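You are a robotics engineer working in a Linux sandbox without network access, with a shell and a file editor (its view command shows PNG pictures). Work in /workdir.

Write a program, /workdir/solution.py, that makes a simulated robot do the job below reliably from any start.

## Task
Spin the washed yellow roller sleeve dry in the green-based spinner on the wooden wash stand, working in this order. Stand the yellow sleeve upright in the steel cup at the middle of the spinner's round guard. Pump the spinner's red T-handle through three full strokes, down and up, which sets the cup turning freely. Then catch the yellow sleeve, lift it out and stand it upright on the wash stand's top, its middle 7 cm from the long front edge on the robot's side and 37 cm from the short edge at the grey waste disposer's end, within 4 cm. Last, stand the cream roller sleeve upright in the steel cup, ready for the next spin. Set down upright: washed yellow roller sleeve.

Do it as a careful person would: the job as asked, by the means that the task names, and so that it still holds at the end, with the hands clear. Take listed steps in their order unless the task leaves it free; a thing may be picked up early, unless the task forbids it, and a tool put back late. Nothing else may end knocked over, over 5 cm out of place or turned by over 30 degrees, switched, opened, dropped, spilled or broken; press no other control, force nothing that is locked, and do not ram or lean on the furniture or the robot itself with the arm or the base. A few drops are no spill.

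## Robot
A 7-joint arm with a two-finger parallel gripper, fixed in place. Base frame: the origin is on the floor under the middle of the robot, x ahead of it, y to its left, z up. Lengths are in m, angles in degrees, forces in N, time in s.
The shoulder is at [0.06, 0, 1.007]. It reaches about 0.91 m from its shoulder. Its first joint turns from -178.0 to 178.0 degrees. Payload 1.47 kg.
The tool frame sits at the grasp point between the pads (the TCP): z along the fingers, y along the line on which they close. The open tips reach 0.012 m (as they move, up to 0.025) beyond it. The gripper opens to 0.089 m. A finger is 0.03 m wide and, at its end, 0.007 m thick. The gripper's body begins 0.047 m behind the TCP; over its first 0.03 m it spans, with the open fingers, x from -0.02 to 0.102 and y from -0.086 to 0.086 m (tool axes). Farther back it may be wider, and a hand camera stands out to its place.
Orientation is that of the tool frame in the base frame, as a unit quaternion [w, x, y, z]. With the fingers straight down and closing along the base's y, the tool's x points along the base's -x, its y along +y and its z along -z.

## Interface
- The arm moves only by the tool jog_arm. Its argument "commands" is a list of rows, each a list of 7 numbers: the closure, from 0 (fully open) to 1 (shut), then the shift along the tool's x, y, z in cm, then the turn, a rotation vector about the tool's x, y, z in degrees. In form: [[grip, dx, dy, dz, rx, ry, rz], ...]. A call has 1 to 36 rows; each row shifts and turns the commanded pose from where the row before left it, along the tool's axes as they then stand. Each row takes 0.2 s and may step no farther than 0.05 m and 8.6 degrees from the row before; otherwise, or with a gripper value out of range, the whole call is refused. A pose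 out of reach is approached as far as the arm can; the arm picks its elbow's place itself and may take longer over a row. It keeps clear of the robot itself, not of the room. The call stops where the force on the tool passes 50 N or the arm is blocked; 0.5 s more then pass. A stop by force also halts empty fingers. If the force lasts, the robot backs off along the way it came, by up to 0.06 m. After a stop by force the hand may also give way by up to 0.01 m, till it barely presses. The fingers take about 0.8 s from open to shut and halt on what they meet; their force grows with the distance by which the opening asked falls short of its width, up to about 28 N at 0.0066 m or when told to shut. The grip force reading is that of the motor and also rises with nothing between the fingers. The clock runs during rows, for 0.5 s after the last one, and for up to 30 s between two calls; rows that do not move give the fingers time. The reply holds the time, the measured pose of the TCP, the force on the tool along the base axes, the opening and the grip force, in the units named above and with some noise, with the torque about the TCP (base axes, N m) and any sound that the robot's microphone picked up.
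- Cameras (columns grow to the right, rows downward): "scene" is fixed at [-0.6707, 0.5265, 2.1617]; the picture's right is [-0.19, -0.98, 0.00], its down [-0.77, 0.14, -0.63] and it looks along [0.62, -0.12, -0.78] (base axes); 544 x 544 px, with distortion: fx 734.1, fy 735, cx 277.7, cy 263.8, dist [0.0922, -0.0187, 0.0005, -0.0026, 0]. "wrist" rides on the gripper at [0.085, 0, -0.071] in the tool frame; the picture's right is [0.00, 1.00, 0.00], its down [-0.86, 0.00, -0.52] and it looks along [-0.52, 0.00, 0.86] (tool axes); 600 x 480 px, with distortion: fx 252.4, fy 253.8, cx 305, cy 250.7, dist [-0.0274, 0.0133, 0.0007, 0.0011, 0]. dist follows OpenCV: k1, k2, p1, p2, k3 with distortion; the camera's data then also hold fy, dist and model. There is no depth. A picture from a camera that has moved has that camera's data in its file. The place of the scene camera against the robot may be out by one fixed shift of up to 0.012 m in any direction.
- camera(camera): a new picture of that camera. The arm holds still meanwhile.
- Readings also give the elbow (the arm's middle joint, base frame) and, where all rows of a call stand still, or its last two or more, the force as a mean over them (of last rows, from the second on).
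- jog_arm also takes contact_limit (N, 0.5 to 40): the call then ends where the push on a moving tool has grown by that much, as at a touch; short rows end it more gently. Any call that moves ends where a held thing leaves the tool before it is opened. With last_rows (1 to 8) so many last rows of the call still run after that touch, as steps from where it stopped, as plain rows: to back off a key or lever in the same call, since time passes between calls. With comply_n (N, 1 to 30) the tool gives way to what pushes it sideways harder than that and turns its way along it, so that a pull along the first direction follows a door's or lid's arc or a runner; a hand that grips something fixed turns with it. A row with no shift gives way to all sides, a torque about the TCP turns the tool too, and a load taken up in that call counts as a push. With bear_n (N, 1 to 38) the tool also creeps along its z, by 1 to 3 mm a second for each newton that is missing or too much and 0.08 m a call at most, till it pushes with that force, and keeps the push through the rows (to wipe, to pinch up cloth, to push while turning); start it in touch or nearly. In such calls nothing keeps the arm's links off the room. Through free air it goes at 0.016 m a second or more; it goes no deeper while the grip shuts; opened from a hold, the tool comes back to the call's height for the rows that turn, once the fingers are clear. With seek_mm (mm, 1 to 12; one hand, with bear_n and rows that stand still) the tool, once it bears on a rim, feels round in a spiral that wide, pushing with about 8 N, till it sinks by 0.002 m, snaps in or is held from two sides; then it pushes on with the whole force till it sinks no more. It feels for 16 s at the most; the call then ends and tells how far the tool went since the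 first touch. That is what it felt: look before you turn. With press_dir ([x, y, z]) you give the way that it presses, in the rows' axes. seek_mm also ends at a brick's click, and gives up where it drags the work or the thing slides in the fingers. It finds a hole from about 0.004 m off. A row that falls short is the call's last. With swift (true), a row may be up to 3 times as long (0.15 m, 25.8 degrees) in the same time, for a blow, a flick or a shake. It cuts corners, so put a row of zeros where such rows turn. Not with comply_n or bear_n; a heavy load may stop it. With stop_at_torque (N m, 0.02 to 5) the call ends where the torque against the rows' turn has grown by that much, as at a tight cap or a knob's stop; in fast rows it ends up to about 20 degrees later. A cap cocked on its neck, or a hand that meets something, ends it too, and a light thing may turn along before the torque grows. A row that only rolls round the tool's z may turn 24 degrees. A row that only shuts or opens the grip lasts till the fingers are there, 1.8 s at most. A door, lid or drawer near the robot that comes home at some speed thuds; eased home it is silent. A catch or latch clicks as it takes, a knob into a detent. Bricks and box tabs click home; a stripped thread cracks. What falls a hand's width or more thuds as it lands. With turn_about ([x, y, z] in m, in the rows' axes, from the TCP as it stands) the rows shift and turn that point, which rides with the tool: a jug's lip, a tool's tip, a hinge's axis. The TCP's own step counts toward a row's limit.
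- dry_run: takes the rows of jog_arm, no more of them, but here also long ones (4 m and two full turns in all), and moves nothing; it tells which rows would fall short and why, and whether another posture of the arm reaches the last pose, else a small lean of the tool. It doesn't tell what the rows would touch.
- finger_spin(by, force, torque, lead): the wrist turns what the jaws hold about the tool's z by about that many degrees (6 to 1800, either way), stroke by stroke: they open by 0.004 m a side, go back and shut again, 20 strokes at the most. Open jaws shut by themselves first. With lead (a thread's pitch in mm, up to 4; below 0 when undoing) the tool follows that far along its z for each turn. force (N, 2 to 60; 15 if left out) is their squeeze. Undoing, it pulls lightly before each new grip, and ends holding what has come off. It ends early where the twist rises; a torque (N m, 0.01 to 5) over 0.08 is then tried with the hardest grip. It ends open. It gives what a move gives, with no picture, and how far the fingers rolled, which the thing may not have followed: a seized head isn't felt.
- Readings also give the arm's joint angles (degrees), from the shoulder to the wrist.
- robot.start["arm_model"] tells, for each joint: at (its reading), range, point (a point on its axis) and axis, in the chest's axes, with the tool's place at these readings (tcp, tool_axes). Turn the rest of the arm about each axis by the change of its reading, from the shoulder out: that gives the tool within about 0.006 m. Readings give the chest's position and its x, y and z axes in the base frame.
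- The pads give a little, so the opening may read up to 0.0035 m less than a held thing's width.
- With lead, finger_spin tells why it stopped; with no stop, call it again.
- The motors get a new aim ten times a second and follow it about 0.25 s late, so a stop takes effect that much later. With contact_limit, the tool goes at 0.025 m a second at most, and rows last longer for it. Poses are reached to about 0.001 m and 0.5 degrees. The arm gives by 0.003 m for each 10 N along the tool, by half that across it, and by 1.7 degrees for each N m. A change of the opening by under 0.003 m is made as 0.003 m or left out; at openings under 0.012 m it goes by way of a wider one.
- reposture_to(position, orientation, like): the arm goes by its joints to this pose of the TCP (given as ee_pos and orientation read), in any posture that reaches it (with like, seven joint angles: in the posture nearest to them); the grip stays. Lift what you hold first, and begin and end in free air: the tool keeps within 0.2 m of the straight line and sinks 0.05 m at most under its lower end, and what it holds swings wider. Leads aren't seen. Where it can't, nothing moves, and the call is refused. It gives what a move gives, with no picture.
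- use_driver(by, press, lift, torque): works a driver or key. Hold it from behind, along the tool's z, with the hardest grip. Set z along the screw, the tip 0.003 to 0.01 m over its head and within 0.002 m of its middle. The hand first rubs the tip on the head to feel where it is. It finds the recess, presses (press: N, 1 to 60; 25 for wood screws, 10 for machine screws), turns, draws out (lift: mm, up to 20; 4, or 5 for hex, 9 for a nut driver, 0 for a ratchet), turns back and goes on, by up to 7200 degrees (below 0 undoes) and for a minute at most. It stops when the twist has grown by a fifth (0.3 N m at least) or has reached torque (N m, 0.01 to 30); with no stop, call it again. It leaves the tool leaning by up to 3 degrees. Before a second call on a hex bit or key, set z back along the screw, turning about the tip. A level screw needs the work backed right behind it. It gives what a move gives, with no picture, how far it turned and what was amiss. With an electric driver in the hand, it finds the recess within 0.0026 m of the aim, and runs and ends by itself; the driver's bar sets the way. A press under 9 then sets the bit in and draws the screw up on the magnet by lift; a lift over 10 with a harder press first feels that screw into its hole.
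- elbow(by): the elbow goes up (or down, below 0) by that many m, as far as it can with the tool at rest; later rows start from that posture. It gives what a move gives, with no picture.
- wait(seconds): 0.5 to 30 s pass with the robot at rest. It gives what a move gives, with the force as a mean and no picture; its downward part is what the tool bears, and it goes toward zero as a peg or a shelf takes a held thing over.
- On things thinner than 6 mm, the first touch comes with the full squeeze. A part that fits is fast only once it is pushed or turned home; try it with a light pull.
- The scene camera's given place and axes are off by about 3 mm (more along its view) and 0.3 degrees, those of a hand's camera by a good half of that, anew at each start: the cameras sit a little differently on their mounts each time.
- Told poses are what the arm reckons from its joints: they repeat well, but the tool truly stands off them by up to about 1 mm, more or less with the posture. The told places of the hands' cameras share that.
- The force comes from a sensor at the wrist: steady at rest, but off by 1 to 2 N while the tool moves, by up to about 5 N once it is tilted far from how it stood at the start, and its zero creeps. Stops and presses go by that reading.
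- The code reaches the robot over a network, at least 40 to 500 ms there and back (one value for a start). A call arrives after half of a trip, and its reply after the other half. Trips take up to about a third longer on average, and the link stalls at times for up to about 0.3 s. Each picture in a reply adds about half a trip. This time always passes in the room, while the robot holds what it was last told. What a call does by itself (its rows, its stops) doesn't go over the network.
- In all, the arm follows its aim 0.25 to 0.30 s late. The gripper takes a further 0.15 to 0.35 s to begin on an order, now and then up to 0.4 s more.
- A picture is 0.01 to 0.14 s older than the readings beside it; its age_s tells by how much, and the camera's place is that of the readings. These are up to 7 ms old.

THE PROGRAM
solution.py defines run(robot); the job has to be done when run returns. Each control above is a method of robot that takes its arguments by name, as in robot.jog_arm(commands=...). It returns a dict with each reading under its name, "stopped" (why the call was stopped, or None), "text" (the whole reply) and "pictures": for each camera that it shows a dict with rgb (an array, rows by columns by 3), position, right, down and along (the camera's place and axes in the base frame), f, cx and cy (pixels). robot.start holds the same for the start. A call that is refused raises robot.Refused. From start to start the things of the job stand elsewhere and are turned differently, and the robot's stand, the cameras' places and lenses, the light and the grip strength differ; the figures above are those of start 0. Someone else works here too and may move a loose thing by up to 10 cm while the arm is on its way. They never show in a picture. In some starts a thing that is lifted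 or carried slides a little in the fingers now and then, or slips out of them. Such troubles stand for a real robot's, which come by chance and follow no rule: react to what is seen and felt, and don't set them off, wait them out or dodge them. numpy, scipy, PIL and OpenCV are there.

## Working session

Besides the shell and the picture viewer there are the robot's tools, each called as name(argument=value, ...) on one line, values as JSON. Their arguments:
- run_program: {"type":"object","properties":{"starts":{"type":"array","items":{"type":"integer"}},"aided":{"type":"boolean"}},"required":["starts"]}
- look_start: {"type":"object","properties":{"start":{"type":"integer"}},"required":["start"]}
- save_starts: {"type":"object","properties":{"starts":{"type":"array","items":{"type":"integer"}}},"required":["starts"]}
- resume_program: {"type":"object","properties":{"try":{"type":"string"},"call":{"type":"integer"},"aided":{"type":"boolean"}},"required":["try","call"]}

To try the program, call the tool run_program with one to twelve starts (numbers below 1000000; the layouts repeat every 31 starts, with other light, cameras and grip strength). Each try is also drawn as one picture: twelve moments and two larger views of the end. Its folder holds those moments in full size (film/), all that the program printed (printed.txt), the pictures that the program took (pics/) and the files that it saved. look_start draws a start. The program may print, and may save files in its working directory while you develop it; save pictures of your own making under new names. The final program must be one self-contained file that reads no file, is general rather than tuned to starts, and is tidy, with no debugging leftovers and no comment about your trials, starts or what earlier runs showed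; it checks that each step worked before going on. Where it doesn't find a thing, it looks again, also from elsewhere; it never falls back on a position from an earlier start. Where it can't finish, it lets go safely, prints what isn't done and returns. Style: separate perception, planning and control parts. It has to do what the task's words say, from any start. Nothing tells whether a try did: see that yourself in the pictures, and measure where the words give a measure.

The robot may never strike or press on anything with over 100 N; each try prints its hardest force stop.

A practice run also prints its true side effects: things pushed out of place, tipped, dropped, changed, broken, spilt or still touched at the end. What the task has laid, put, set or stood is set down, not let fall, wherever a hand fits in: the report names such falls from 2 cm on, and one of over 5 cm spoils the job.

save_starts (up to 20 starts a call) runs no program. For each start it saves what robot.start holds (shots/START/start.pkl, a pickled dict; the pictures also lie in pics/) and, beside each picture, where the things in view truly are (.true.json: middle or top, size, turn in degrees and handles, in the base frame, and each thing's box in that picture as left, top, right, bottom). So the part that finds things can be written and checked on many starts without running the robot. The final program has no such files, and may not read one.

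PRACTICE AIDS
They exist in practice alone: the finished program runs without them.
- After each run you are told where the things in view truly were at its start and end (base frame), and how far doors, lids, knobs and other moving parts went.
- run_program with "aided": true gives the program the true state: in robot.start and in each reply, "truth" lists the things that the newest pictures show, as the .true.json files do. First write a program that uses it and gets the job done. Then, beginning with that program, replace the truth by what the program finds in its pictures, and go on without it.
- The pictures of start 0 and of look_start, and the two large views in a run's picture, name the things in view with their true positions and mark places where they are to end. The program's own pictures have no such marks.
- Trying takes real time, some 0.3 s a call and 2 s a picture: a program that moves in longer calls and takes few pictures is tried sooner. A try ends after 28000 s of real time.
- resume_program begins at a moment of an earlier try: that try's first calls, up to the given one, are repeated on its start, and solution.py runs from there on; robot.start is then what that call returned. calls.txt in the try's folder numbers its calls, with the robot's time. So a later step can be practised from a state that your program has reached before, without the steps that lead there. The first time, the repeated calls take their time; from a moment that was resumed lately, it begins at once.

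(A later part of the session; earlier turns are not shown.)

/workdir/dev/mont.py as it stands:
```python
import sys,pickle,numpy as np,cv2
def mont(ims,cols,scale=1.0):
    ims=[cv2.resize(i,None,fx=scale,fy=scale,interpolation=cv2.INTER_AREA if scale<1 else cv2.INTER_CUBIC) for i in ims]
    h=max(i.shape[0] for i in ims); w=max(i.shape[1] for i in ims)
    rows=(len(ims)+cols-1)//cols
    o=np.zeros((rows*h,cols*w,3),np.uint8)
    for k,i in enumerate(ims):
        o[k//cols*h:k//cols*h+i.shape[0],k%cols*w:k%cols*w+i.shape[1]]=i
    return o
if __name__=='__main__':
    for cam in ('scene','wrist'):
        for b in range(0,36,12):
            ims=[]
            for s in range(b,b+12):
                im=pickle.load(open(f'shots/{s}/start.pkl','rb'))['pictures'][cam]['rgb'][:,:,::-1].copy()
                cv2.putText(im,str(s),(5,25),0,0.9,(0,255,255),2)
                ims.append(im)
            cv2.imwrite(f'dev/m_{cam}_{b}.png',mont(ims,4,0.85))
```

View /workdir/dev/m_scene_0.png

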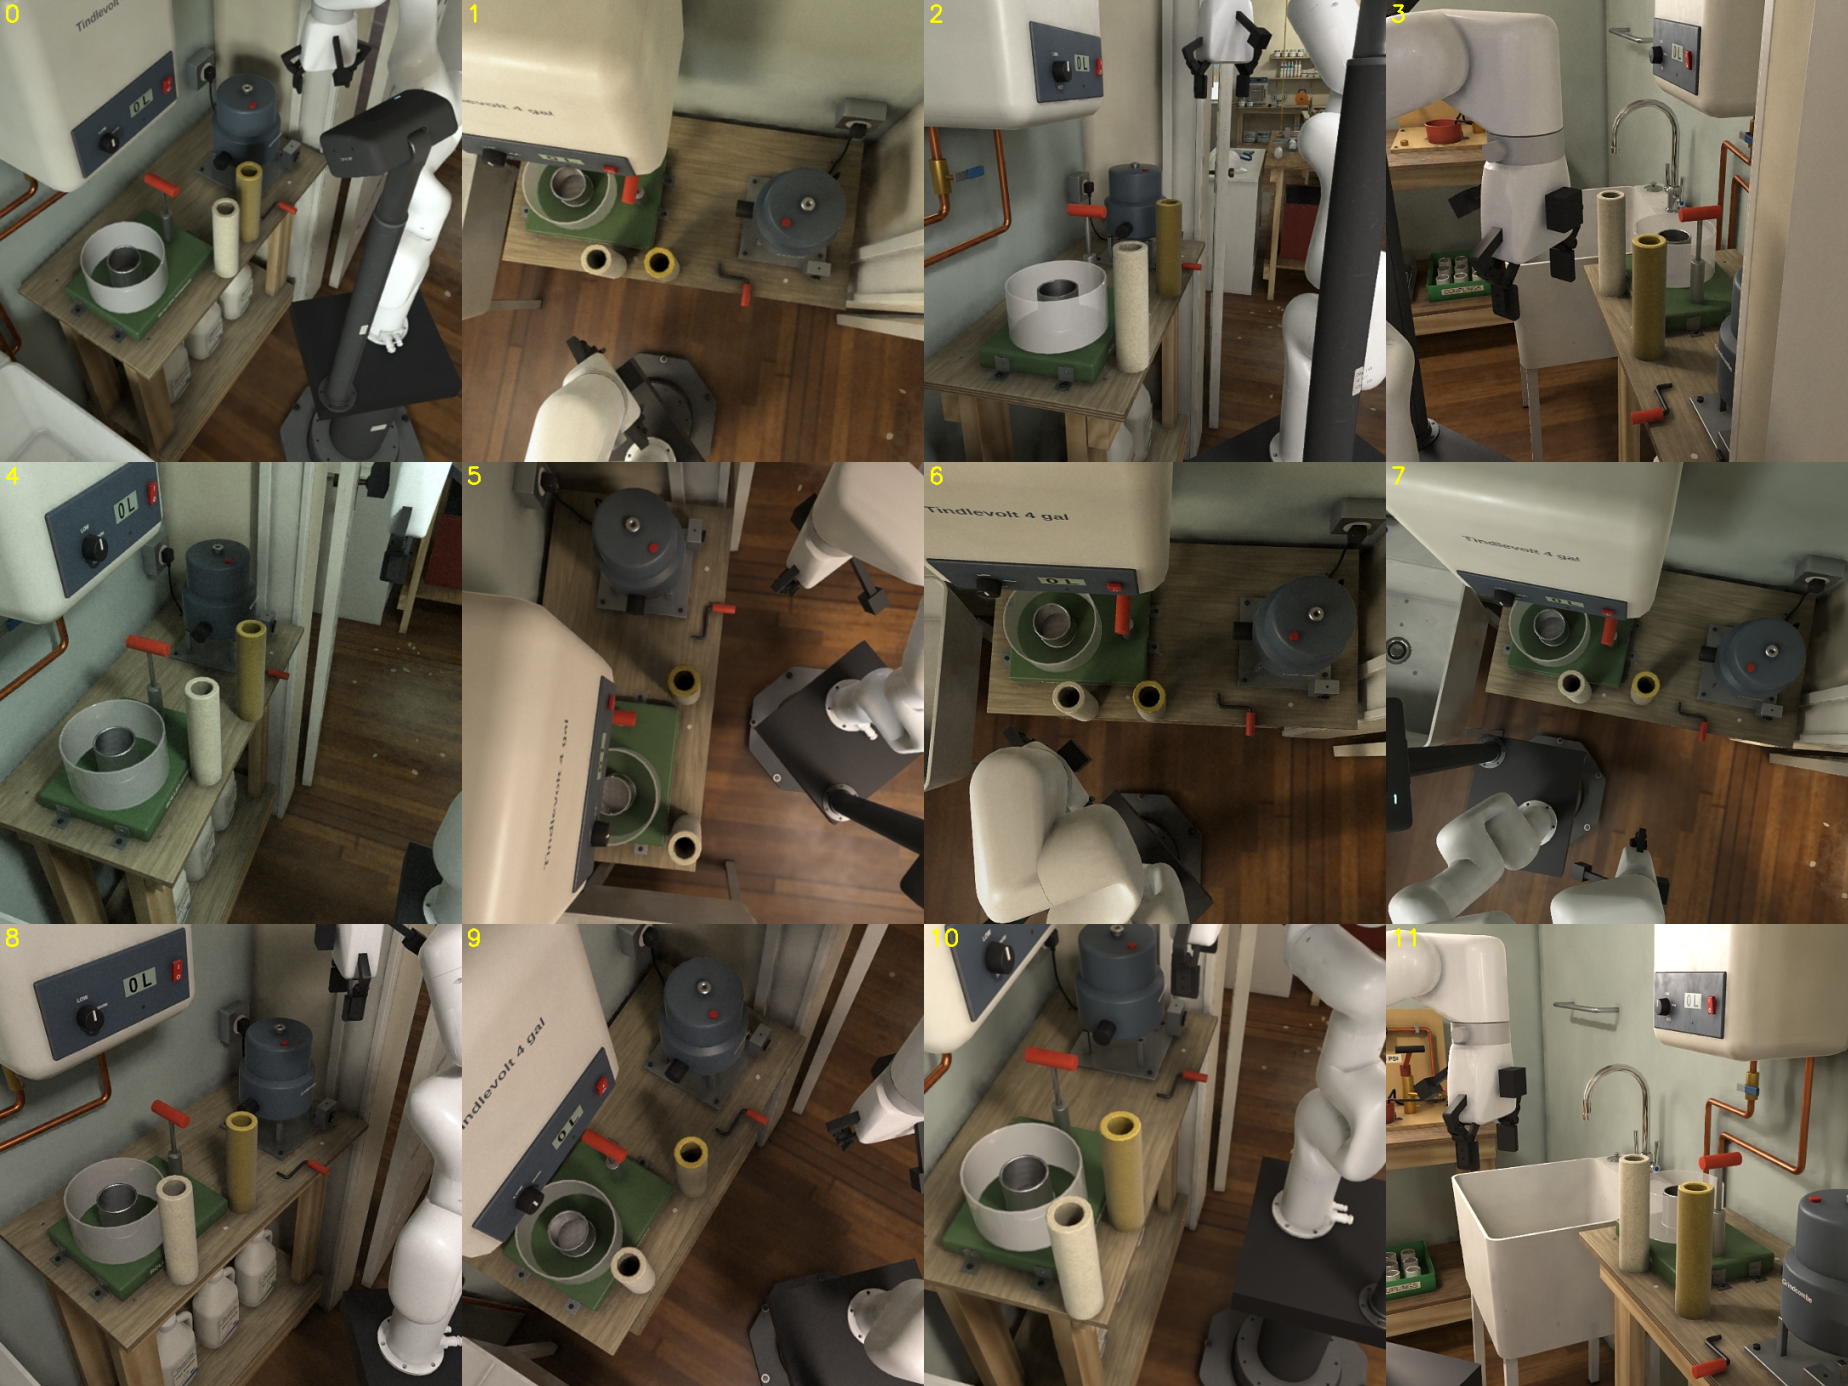

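View /workdir/dev/m_wrist_0.png

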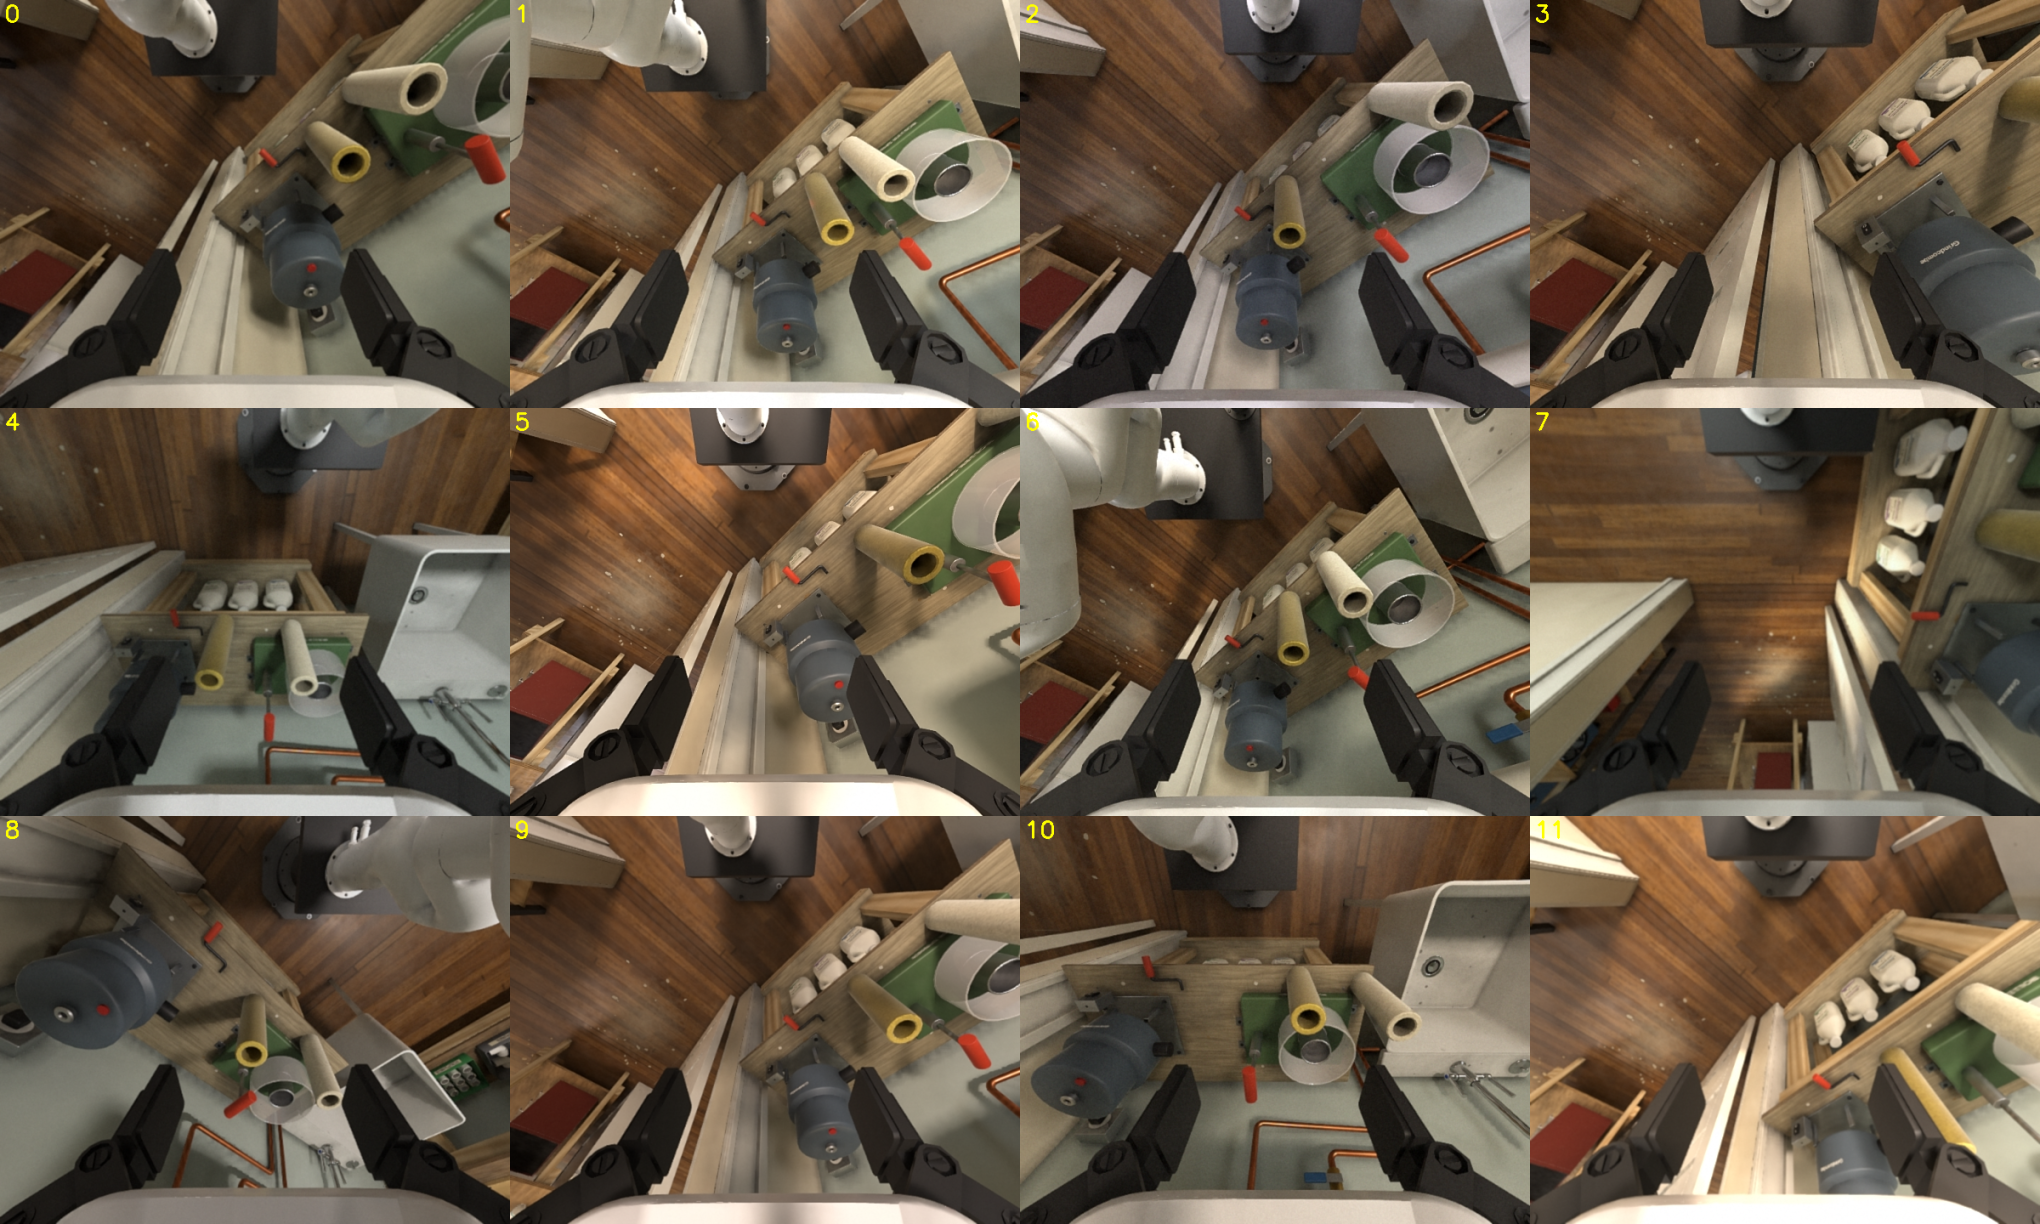

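View /workdir/dev/m_scene_12.png

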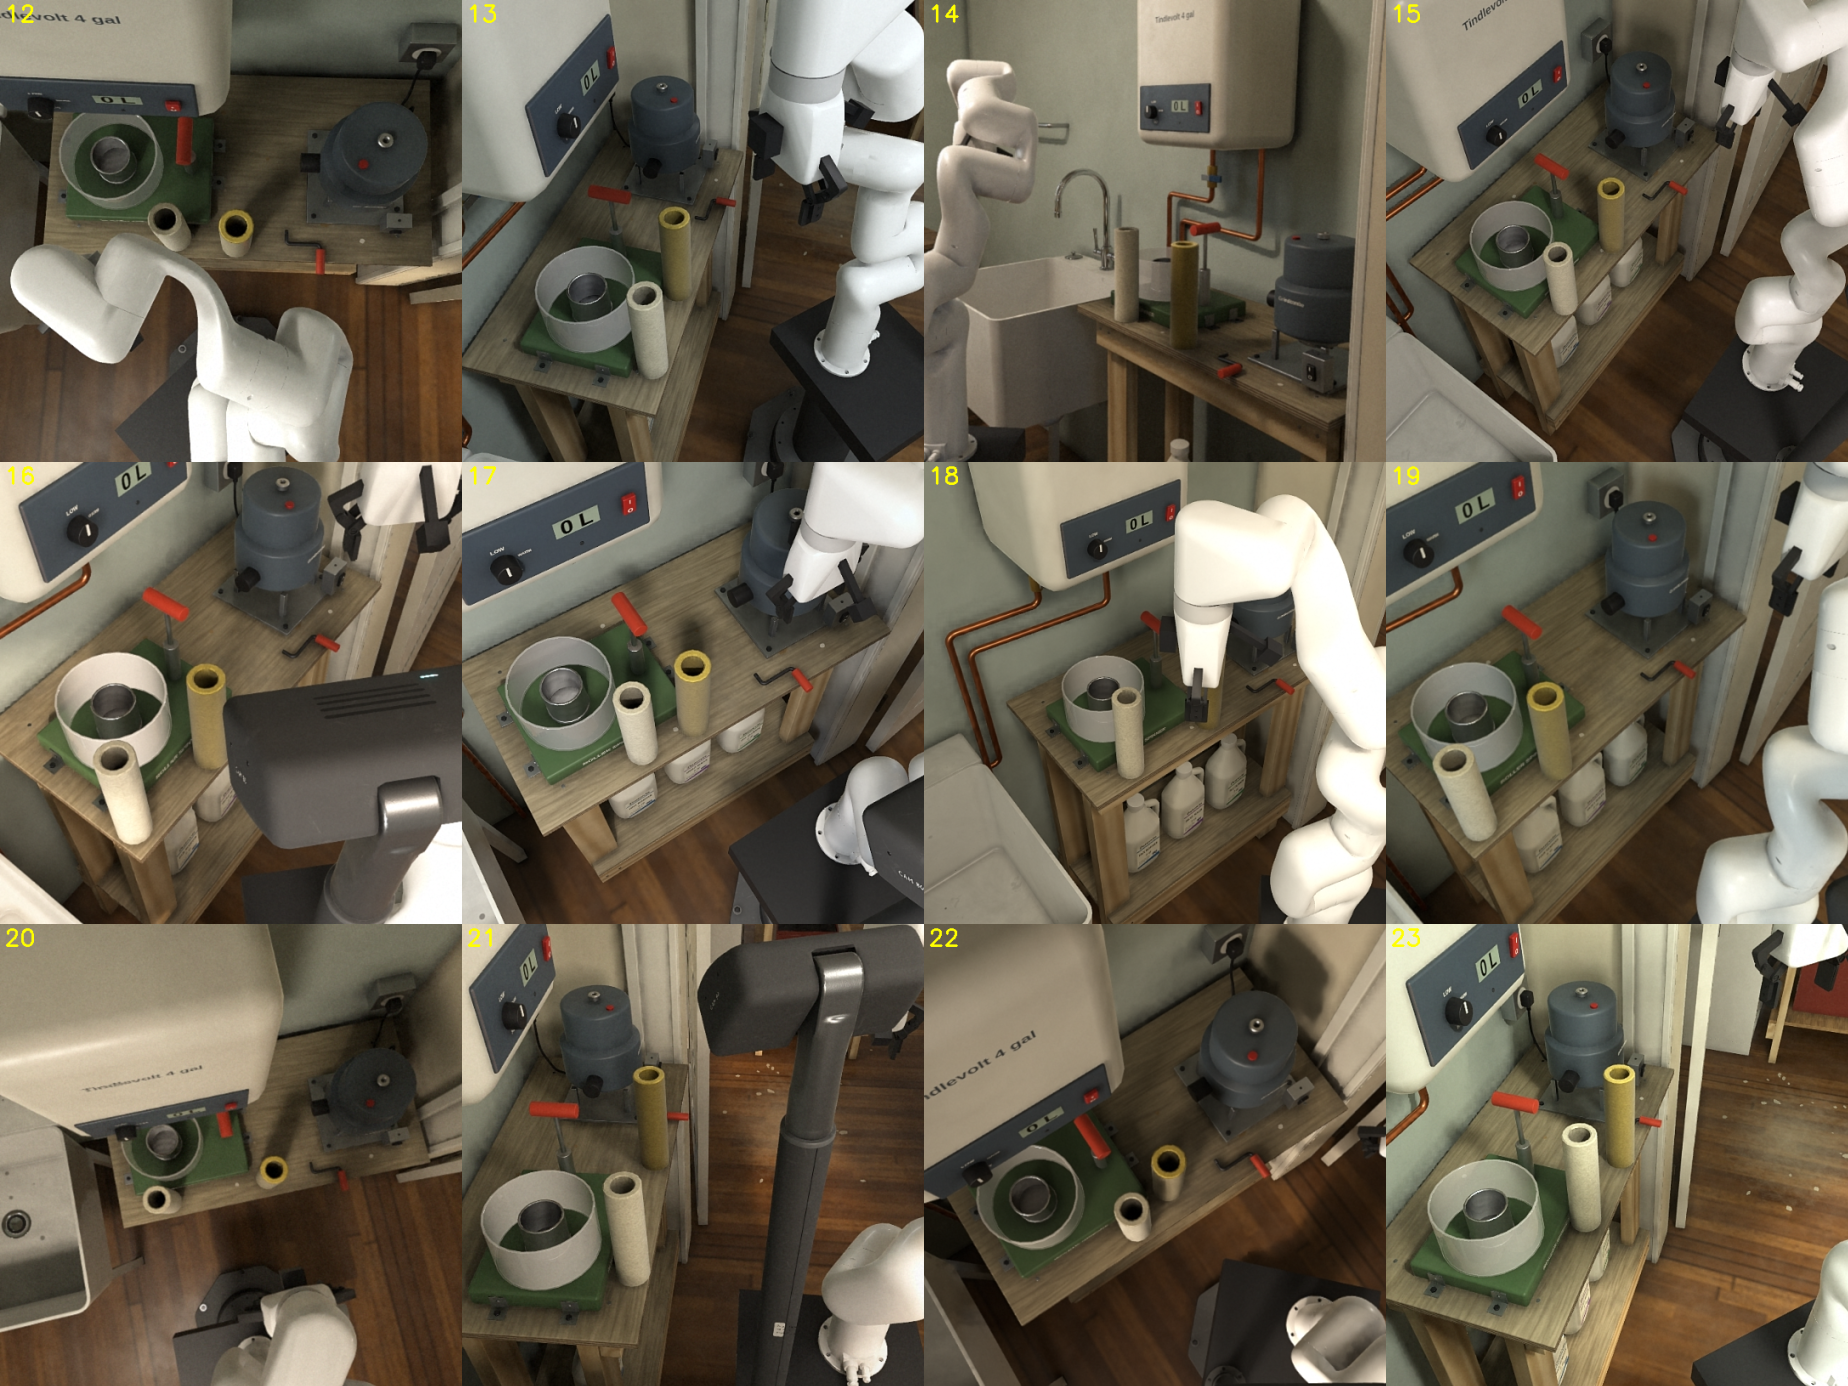

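View /workdir/dev/m_scene_24.png

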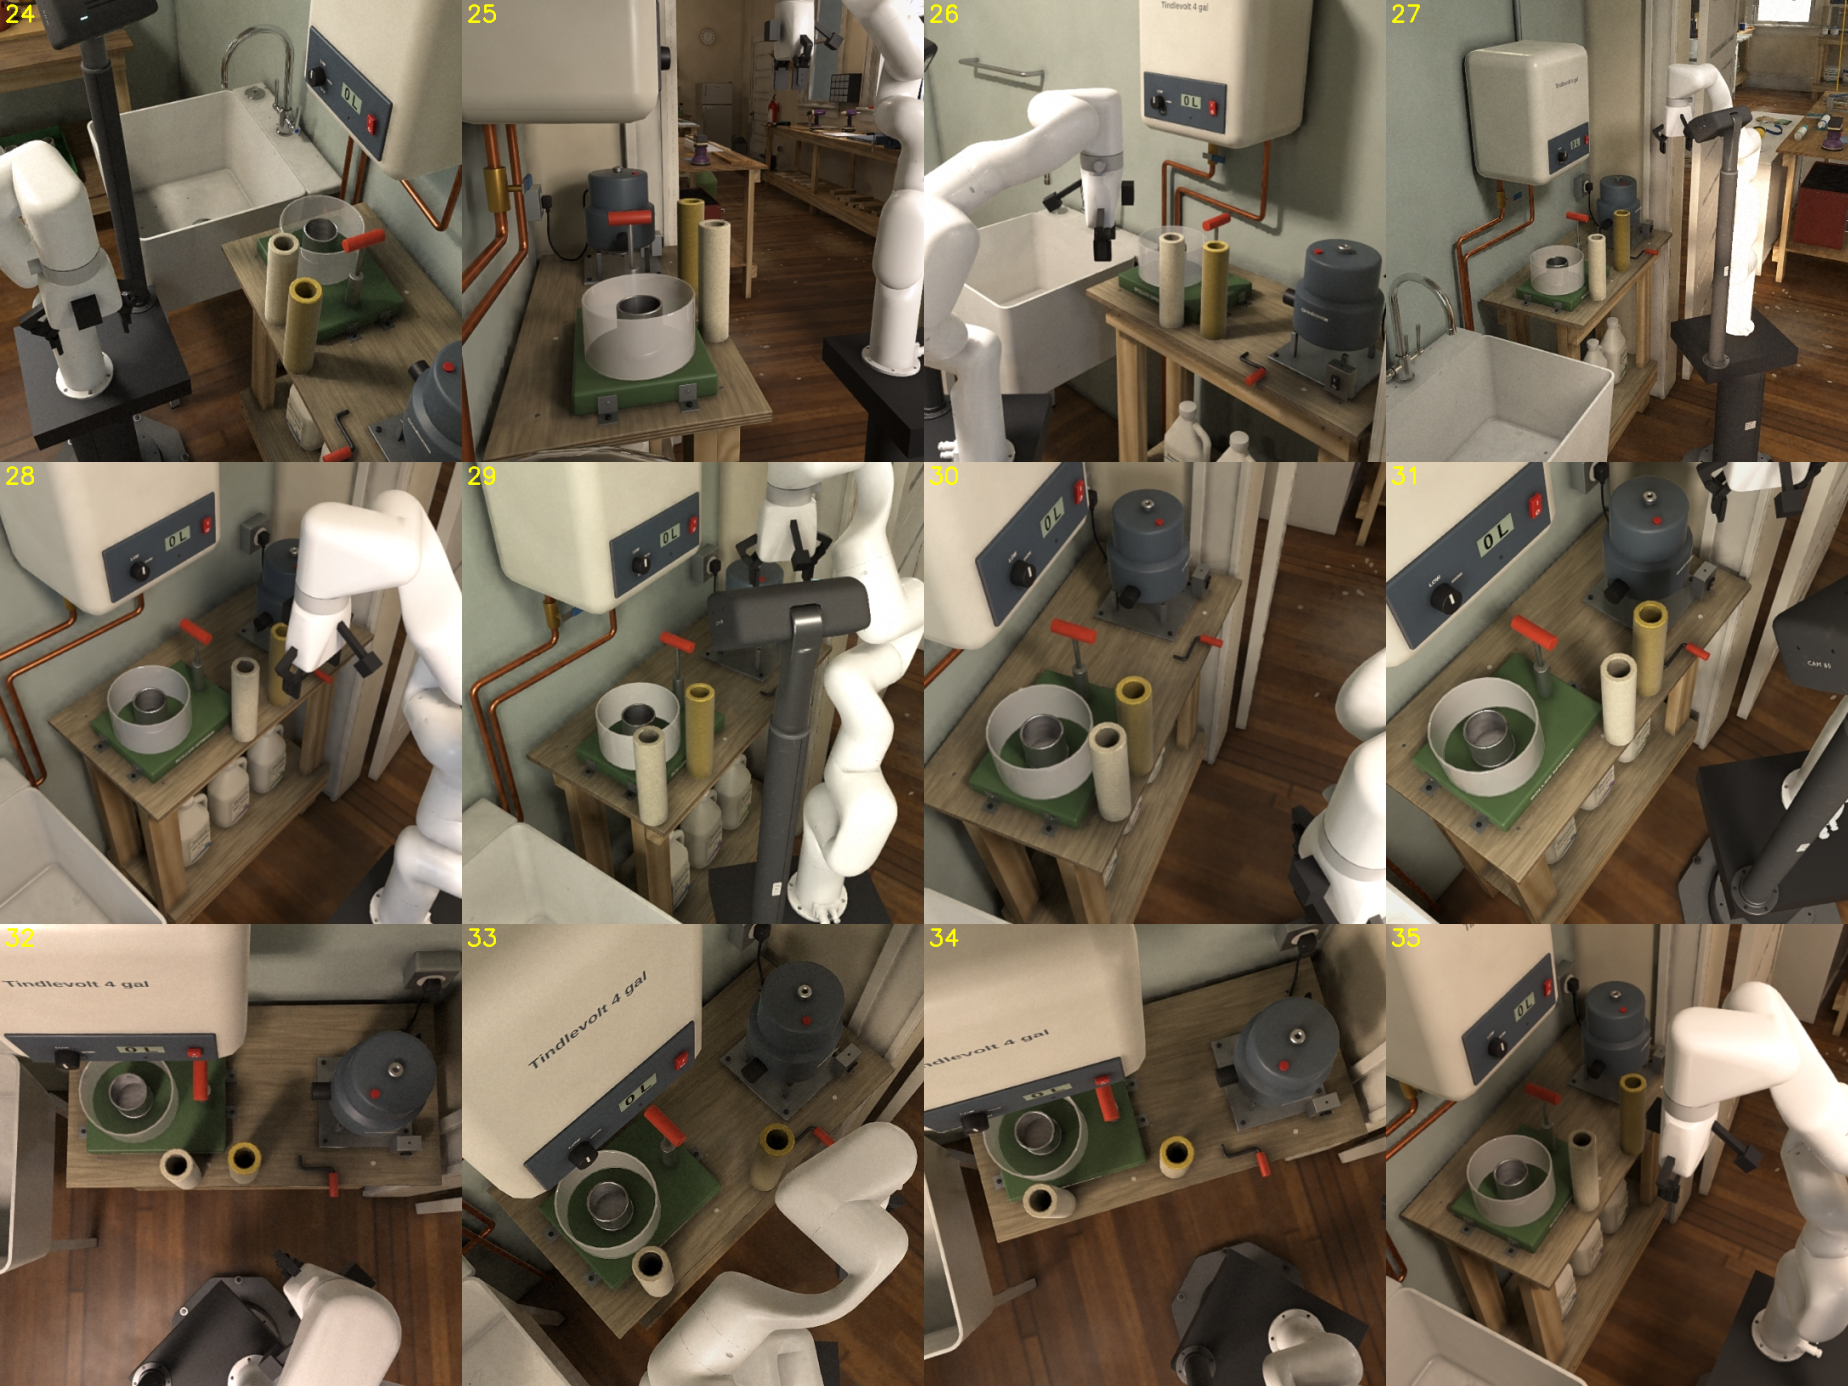

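```bash
cd /workdir; cat > dev/tab.py <<'E'
import json,pickle,numpy as np
for s in range(40):
    d=pickle.load(open(f'shots/{s}/start.pkl','rb'))
    th={}
    for c in ('scene','wrist'):
        for t in json.load(open(f'shots/{s}/pics/000_{c}.true.json'))['things']:
            th[t['name']]=t
    pl=np.array(th['roller spinner plunger']['centre'])
    if 'wash stand top' in th:
        top=th['wash stand top']; yawd=top['yaw']
    else:
        print(s,th); continue
    yaw=np.radians(yawd); c=np.array(top['top'])
    R=np.array([[np.cos(yaw),-np.sin(yaw),0],[np.sin(yaw),np.cos(yaw),0],[0,0,1]])
    def L(p): return np.round(R.T@(np.array(p)-c),3)
    def g(n,k):
        return L(th[n][k])[:2] if n in th else None
    sc=d['pictures']['scene']
    print(s,yawd,'rob',L([0.06,0,0])[:2],'ee',L(d['ee_pos']),'Y',g('washed roller sleeve','centre'),'C',g('roller sleeve','centre'),'cam',L(sc['position']),sc['f'],d['pictures']['wrist']['f'],d['chest position'][2])
E
python3 dev/tab.py
```

```text
0 -45.0 rob [ 0.103 -0.538] ee [ 0.129 -0.268  0.473] Y [ 0.047 -0.156] C [-0.074 -0.175] cam [-0.786 -0.682  1.262] 734.1 252.4 1.007
1 -45.0 rob [ 0.003 -0.638] ee [-0.038 -0.36   0.473] Y [-0.022 -0.166] C [-0.143 -0.177] cam [ 0.062 -0.221  1.312] 658.2 252.4 1.0069
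2 -45.0 rob [-0.247 -0.488] ee [-0.074 -0.294  0.473] Y [ 0.021 -0.17 ] C [-0.276 -0.174] cam [-0.946 -0.401  0.503] 527.9 252.4 1.0072
3 -45.0 rob [ 0.152 -0.588] ee [ 0.305 -0.369  0.329] Y [-0.008 -0.147] C [-0.255 -0.161] cam [ 0.894 -0.411  0.645] 698.7 252.4 1.0069
4 -90.0 rob [-0.19 -0.67] ee [-0.077 -0.43   0.473] Y [ 0.028 -0.178] C [-0.171 -0.161] cam [-0.796 -0.469  0.832] 629.8 252.4 1.007
5 -45.0 rob [ 0.003 -0.537] ee [ 0.138 -0.313  0.473] Y [-0.021 -0.139] C [-0.314 -0.173] cam [-0.127 -0.182  1.307] 695.5 252.4 1.007
6 -45.0 rob [-0.047 -0.588] ee [-0.153 -0.316  0.472] Y [-0.045 -0.173] C [-0.189 -0.18 ] cam [-0.015 -0.285  1.307] 702.0 252.4 1.007
7 0.0 rob [-0.23 -0.53] ee [ 0.033 -0.486  0.329] Y [-0.001 -0.131] C [-0.159 -0.157] cam [-0.032 -0.247  1.331] 602.6 252.4 1.007
8 -135.0 rob [ 0.018 -0.538] ee [ 0.078 -0.26   0.473] Y [-0.025 -0.134] C [-0.232 -0.164] cam [-0.641 -0.653  0.86 ] 638.9 252.4 1.007
9 -45.0 rob [-0.047 -0.637] ee [ 0.06  -0.396  0.473] Y [-0.031 -0.154] C [-0.251 -0.166] cam [-0.301 -0.332  1.247] 711.1 252.4 1.0072
10 -90.0 rob [ 0.01 -0.47] ee [-0.159 -0.258  0.473] Y [-0.208 -0.169] C [-0.375 -0.155] cam [-0.8   -0.394  0.88 ] 734.1 252.4 1.0071
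11 -45.0 rob [-0.148 -0.688] ee [ 0.011 -0.474  0.33 ] Y [ 0.006 -0.134] C [-0.188 -0.157] cam [ 0.857 -0.642  0.575] 734.1 252.4 1.007
12 -135.0 rob [-0.033 -0.488] ee [-0.21  -0.288  0.329] Y [-0.005 -0.166] C [-0.127 -0.158] cam [-0.003 -0.331  1.291] 732.6 252.4 1.0069
13 -135.0 rob [-0.082 -0.537] ee [-0.275 -0.363  0.473] Y [-0.124 -0.158] C [-0.309 -0.165] cam [-0.762 -0.38   0.91 ] 598.3 252.4 1.007
14 -135.0 rob [-0.182 -0.638] ee [-0.486 -0.42   0.33 ] Y [-0.008 -0.166] C [-0.224 -0.165] cam [ 0.983 -1.033  0.518] 734.1 252.4 1.0068
15 -90.0 rob [-0.04 -0.62] ee [ 0.043 -0.371  0.473] Y [-0.066 -0.159] C [-0.264 -0.174] cam [-0.712 -0.662  1.333] 734.1 252.4 1.007
16 -45.0 rob [-0.198 -0.537] ee [-0.023 -0.345  0.473] Y [-0.18  -0.169] C [-0.366 -0.155] cam [-0.62  -0.557  0.992] 734.1 252.4 1.0071
17 -90.0 rob [ 0.11 -0.47] ee [ 0.121 -0.203  0.329] Y [-0.061 -0.159] C [-0.173 -0.157] cam [-0.319 -0.584  1.125] 734.1 252.4 1.0072
18 -135.0 rob [-0.182 -0.638] ee [-0.329 -0.421  0.473] Y [-0.054 -0.159] C [-0.284 -0.163] cam [-0.77  -0.895  1.12 ] 734.1 252.4 1.0071
19 -90.0 rob [-0.14 -0.62] ee [ 0.064 -0.432  0.473] Y [-0.181 -0.17 ] C [-0.355 -0.16 ] cam [-0.519 -0.654  1.012] 699.7 252.4 1.007
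20 -90.0 rob [-0.14 -0.62] ee [-0.058 -0.37   0.473] Y [-0.017 -0.151] C [-0.273 -0.16 ] cam [-0.12  -0.223  1.302] 590.4 252.4 1.0069
21 0.0 rob [-0.28 -0.58] ee [-0.016 -0.544  0.329] Y [ 0.024 -0.167] C [-0.267 -0.171] cam [-0.867 -0.345  0.868] 676.2 252.4 1.0069
22 -45.0 rob [ 0.103 -0.538] ee [ 0.275 -0.335  0.33 ] Y [-0.013 -0.129] C [-0.112 -0.164] cam [-0.161 -0.33   1.276] 734.1 252.4 1.007
23 -45.0 rob [-0.197 -0.637] ee [-0.015 -0.451  0.473] Y [ 0.042 -0.168] C [-0.142 -0.156] cam [-0.788 -0.446  0.873] 662.0 252.4 1.0069
24 0.0 rob [-0.28 -0.58] ee [-0.015 -0.548  0.329] Y [-0.036 -0.175] C [-0.154 -0.162] cam [ 0.572 -0.557  1.1  ] 734.1 252.4 1.007
25 {'washed roller sleeve': {'name': 'washed roller sleeve', 'centre': [0.517, -0.112, 1.014], 'size': [0.06, 0.052, 0.228], 'yaw': -53.0, 'tilt': 0, 'foot_top_z': [0.9, 1.128], 'box': [276, 229, 312, 317]}, 'roller spinner cup': {'name': 'roller spinner cup', 'top': [0.66, 0.16, 0.952], 'size': [0.064, 0.064], 'yaw': -90.0}, 'roller spinner plunger': {'name': 'roller spinner plunger', 'centre': [0.66, 0.01, 1.122], 'handles': [[0.66, 0.01, 1.143]], 'moves': 'slides', 'axis': [0.0, 0.0, -1.0], 'now': -0.0, 'shut_open': [0.0, 0.08], 'box': [348, 320, 367, 378]}, 'roller sleeve': {'name': 'roller sleeve', 'centre': [0.512, 0.076, 1.014], 'size': [0.06, 0.052, 0.228], 'yaw': 0.0, 'tilt': 0, 'foot_top_z': [0.9, 1.128], 'box': [362, 227, 423, 315]}, 'water heater thermostat': {'name': 'water heater thermostat', 'centre': [0.615, 0.17, 1.405], 'handles': [[0.611, 0.17, 1.405]], 'moves': 'turns', 'axis': [1.0, 0.0, 0.0], 'pivot': [0.625, 0.17, 1.405], 'now': 0.0, 'shut_open': [0.0, 160.0]}, 'waste disposer reset button': {'name': 'waste disposer reset button', 'centre': [0.62, -0.295, 1.162], 'handles': [[0.62, -0.295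, 1.165]], 'moves': 'slides', 'axis': [0.0, 0.0, -1.0], 'now': -0.0, 'shut_open': [0.0, 0.003]}}
26 -45.0 rob [-0.198 -0.638] ee [-0.017 -0.441  0.329] Y [-0.012 -0.125] C [-0.116 -0.161] cam [ 0.807 -1.114  0.804] 734.1 252.4 1.007
27 {'washed roller sleeve': {'name': 'washed roller sleeve', 'centre': [0.343, 0.344, 1.014], 'size': [0.06, 0.052, 0.228], 'yaw': 115.0, 'tilt': 0, 'foot_top_z': [0.9, 1.128], 'box': [371, 168, 451, 248]}, 'roller spinner cup': {'name': 'roller spinner cup', 'top': [0.247, 0.615, 0.952], 'size': [0.064, 0.064], 'yaw': -45.0}, 'roller spinner plunger': {'name': 'roller spinner plunger', 'centre': [0.353, 0.509, 1.122], 'handles': [[0.353, 0.509, 1.143]], 'moves': 'slides', 'axis': [0.0, 0.0, -1.0], 'now': -0.0, 'shut_open': [0.0, 0.08], 'box': [495, 209, 564, 262]}, 'roller sleeve': {'name': 'roller sleeve', 'centre': [0.168, 0.496, 1.014], 'size': [0.06, 0.052, 0.228], 'yaw': 7.0, 'tilt': 0, 'foot_top_z': [0.9, 1.128], 'box': [468, 42, 627, 114]}, 'water heater switch': {'name': 'water heater switch', 'centre': [0.333, 0.475, 1.415], 'handles': [[0.332, 0.473, 1.404]], 'moves': 'turns', 'axis': [-0.71, 0.71, 0.0], 'pivot': [0.333, 0.475, 1.415], 'now': -7.0, 'shut_open': [-7.0, 7.0]}, 'waste disposer reset button': {'name': 'waste disposer reset button', 'centre': [0.541, 0.265, 1.162], 'handles': [[0.541, 0.265, 1.165]], 'moves': 'slides', 'axis': [0.0, 0.0, -1.0], 'now': -0.0, 'shut_open': [0.0, 0.003], 'box': [356, 341, 366, 349]}, 'water heater thermostat': {'name': 'water heater thermostat', 'centre': [0.208, 0.59, 1.405], 'handles': [[0.206, 0.588, 1.405]], 'moves': 'turns', 'axis': [0.71, 0.71, 0.0], 'pivot': [0.215, 0.598, 1.405], 'now': 0.0, 'shut_open': [0.0, 160.0]}}
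28 -90.0 rob [-0.14 -0.67] ee [-0.217 -0.419  0.473] Y [ 0.04  -0.161] C [-0.101 -0.174] cam [-0.788 -0.798  1.187] 734.1 252.4 1.007
29 -45.0 rob [-0.247 -0.488] ee [-0.108 -0.267  0.473] Y [-0.214 -0.161] C [-0.376 -0.156] cam [-1.024 -0.716  1.039] 734.1 252.4 1.0069
30 -135.0 rob [-0.233 -0.688] ee [-0.447 -0.529  0.329] Y [-0.179 -0.17 ] C [-0.281 -0.17 ] cam [-0.751 -0.458  1.038] 734.1 252.4 1.0069
31 -45.0 rob [ 0.103 -0.538] ee [ 0.118 -0.266  0.472] Y [ 0.047 -0.156] C [-0.074 -0.175] cam [-0.522 -0.499  1.082] 734.1 252.4 1.0068
32 -45.0 rob [ 0.003 -0.638] ee [ 0.073 -0.381  0.473] Y [-0.022 -0.166] C [-0.143 -0.177] cam [-0.035 -0.293  1.304] 713.3 252.4 1.007
33 -45.0 rob [-0.247 -0.488] ee [-0.041 -0.318  0.33 ] Y [ 0.021 -0.17 ] C [-0.276 -0.174] cam [-0.326 -0.333  1.234] 734.1 252.4 1.007
34 -45.0 rob [ 0.152 -0.588] ee [ 0.305 -0.369  0.33 ] Y [-0.008 -0.147] C [-0.255 -0.161] cam [-0.072 -0.248  1.297] 730.3 252.4 1.007
35 -90.0 rob [-0.19 -0.67] ee [-0.33  -0.442  0.473] Y [ 0.028 -0.178] C [-0.171 -0.161] cam [-0.877 -0.63   1.228] 734.1 252.4 1.0071
36 -45.0 rob [ 0.003 -0.537] ee [ 0.2   -0.357  0.329] Y [-0.021 -0.139] C [-0.314 -0.173] cam [-0.66  -0.972  1.137] 734.1 252.4 1.007
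37 -45.0 rob [-0.047 -0.588] ee [-0.103 -0.31   0.473] Y [-0.045 -0.173] C [-0.189 -0.18 ] cam [-0.148 -0.353  1.283] 719.3 252.4 1.007
38 0.0 rob [-0.23 -0.53] ee [-0.024 -0.352  0.473] Y [-0.001 -0.131] C [-0.159 -0.157] cam [ 1.222 -0.54   0.688] 734.1 252.4 1.007
39 -135.0 rob [ 0.018 -0.538] ee [ 0.05  -0.26   0.473] Y [-0.025 -0.134] C [-0.232 -0.164] cam [-0.237 -0.64   1.128] 734.1 252.4 1.0069
```

```bash
cd /workdir; cat > dev/common.py <<'E'
import json,pickle,numpy as np,cv2
def load(s):
    d=pickle.load(open(f'/workdir/shots/{s}/start.pkl','rb'))
    th={}
    for c in ('scene','wrist'):
        for t in json.load(open(f'/workdir/shots/{s}/pics/000_{c}.true.json'))['things']:
            th[t['name']]=t
    yawd=th['wash stand top']['yaw'] if 'wash stand top' in th else th['roller spinner cup']['yaw']
    yaw=np.radians(yawd)
    R=np.array([[np.cos(yaw),-np.sin(yaw),0],[np.sin(yaw),np.cos(yaw),0],[0,0,1]])
    if 'wash stand top' in th: c=np.array(th['wash stand top']['top'])
    else: c=np.array(th['roller spinner plunger']['centre'])-R@[-0.1,-0.02,0.222]
    c=c.copy(); c[2]=0
    return d,th,R,c
def proj(p,P):
    P=np.asarray(P,float); q=P-p['position']
    x=q@p['right'];y=q@p['down'];z=q@p['along']
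    x=x/z;y=y/z;r2=x*x+y*y;k1,k2,p1,p2,k3=p['dist']
    g=1+k1*r2+k2*r2*r2+k3*r2**3
    xd=x*g+2*p1*x*y+p2*(r2+2*x*x); yd=y*g+p1*(r2+2*y*y)+2*p2*x*y
    return np.stack([p['f']*xd+p['cx'],p['fy']*yd+p['cy']],-1)
def ray(p,uv):
    K=np.array([[p['f'],0,p['cx']],[0,p['fy'],p['cy']],[0,0,1]])
    n=cv2.undistortPoints(np.asarray(uv,float).reshape(-1,1,2),K,np.array(p['dist'],float)).reshape(-1,2)
    d=n[:,:1]*p['right']+n[:,1:]*p['down']+p['along']
    return d/np.linalg.norm(d,axis=1,keepdims=True)
E
cat > dev/rect.py <<'E'
from common import *
from mont import mont
ims=[]
for s in (1,12,32,17,31,9):
    d,th,R,c=load(s);p=d['pictures']['scene']
    xs=np.arange(-0.48,0.48,0.001);ys=np.arange(0.28,-0.28,-0.001)
    X,Y=np.meshgrid(xs,ys);P=np.stack([X,Y,0*X+0.9],-1)@R.T+c
    uv=proj(p,P).astype(np.float32)
    im=cv2.remap(p['rgb'][:,:,::-1],uv[...,0],uv[...,1],cv2.INTER_CUBIC)
    im=np.clip(im*1.4,0,255).astype(np.uint8)
    for x in np.arange(-0.4,0.41,0.1):
        for y in np.arange(-0.2,0.21,0.1):
            cv2.drawMarker(im,(int(round((x+0.48)*1000)),int(round((0.28-y)*1000))),(0,255,255),0,10)
    ims.append(im)
cv2.imwrite('o.png',mont(ims,2))
E
cd dev; python3 rect.py
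```

```text
(no output)
```

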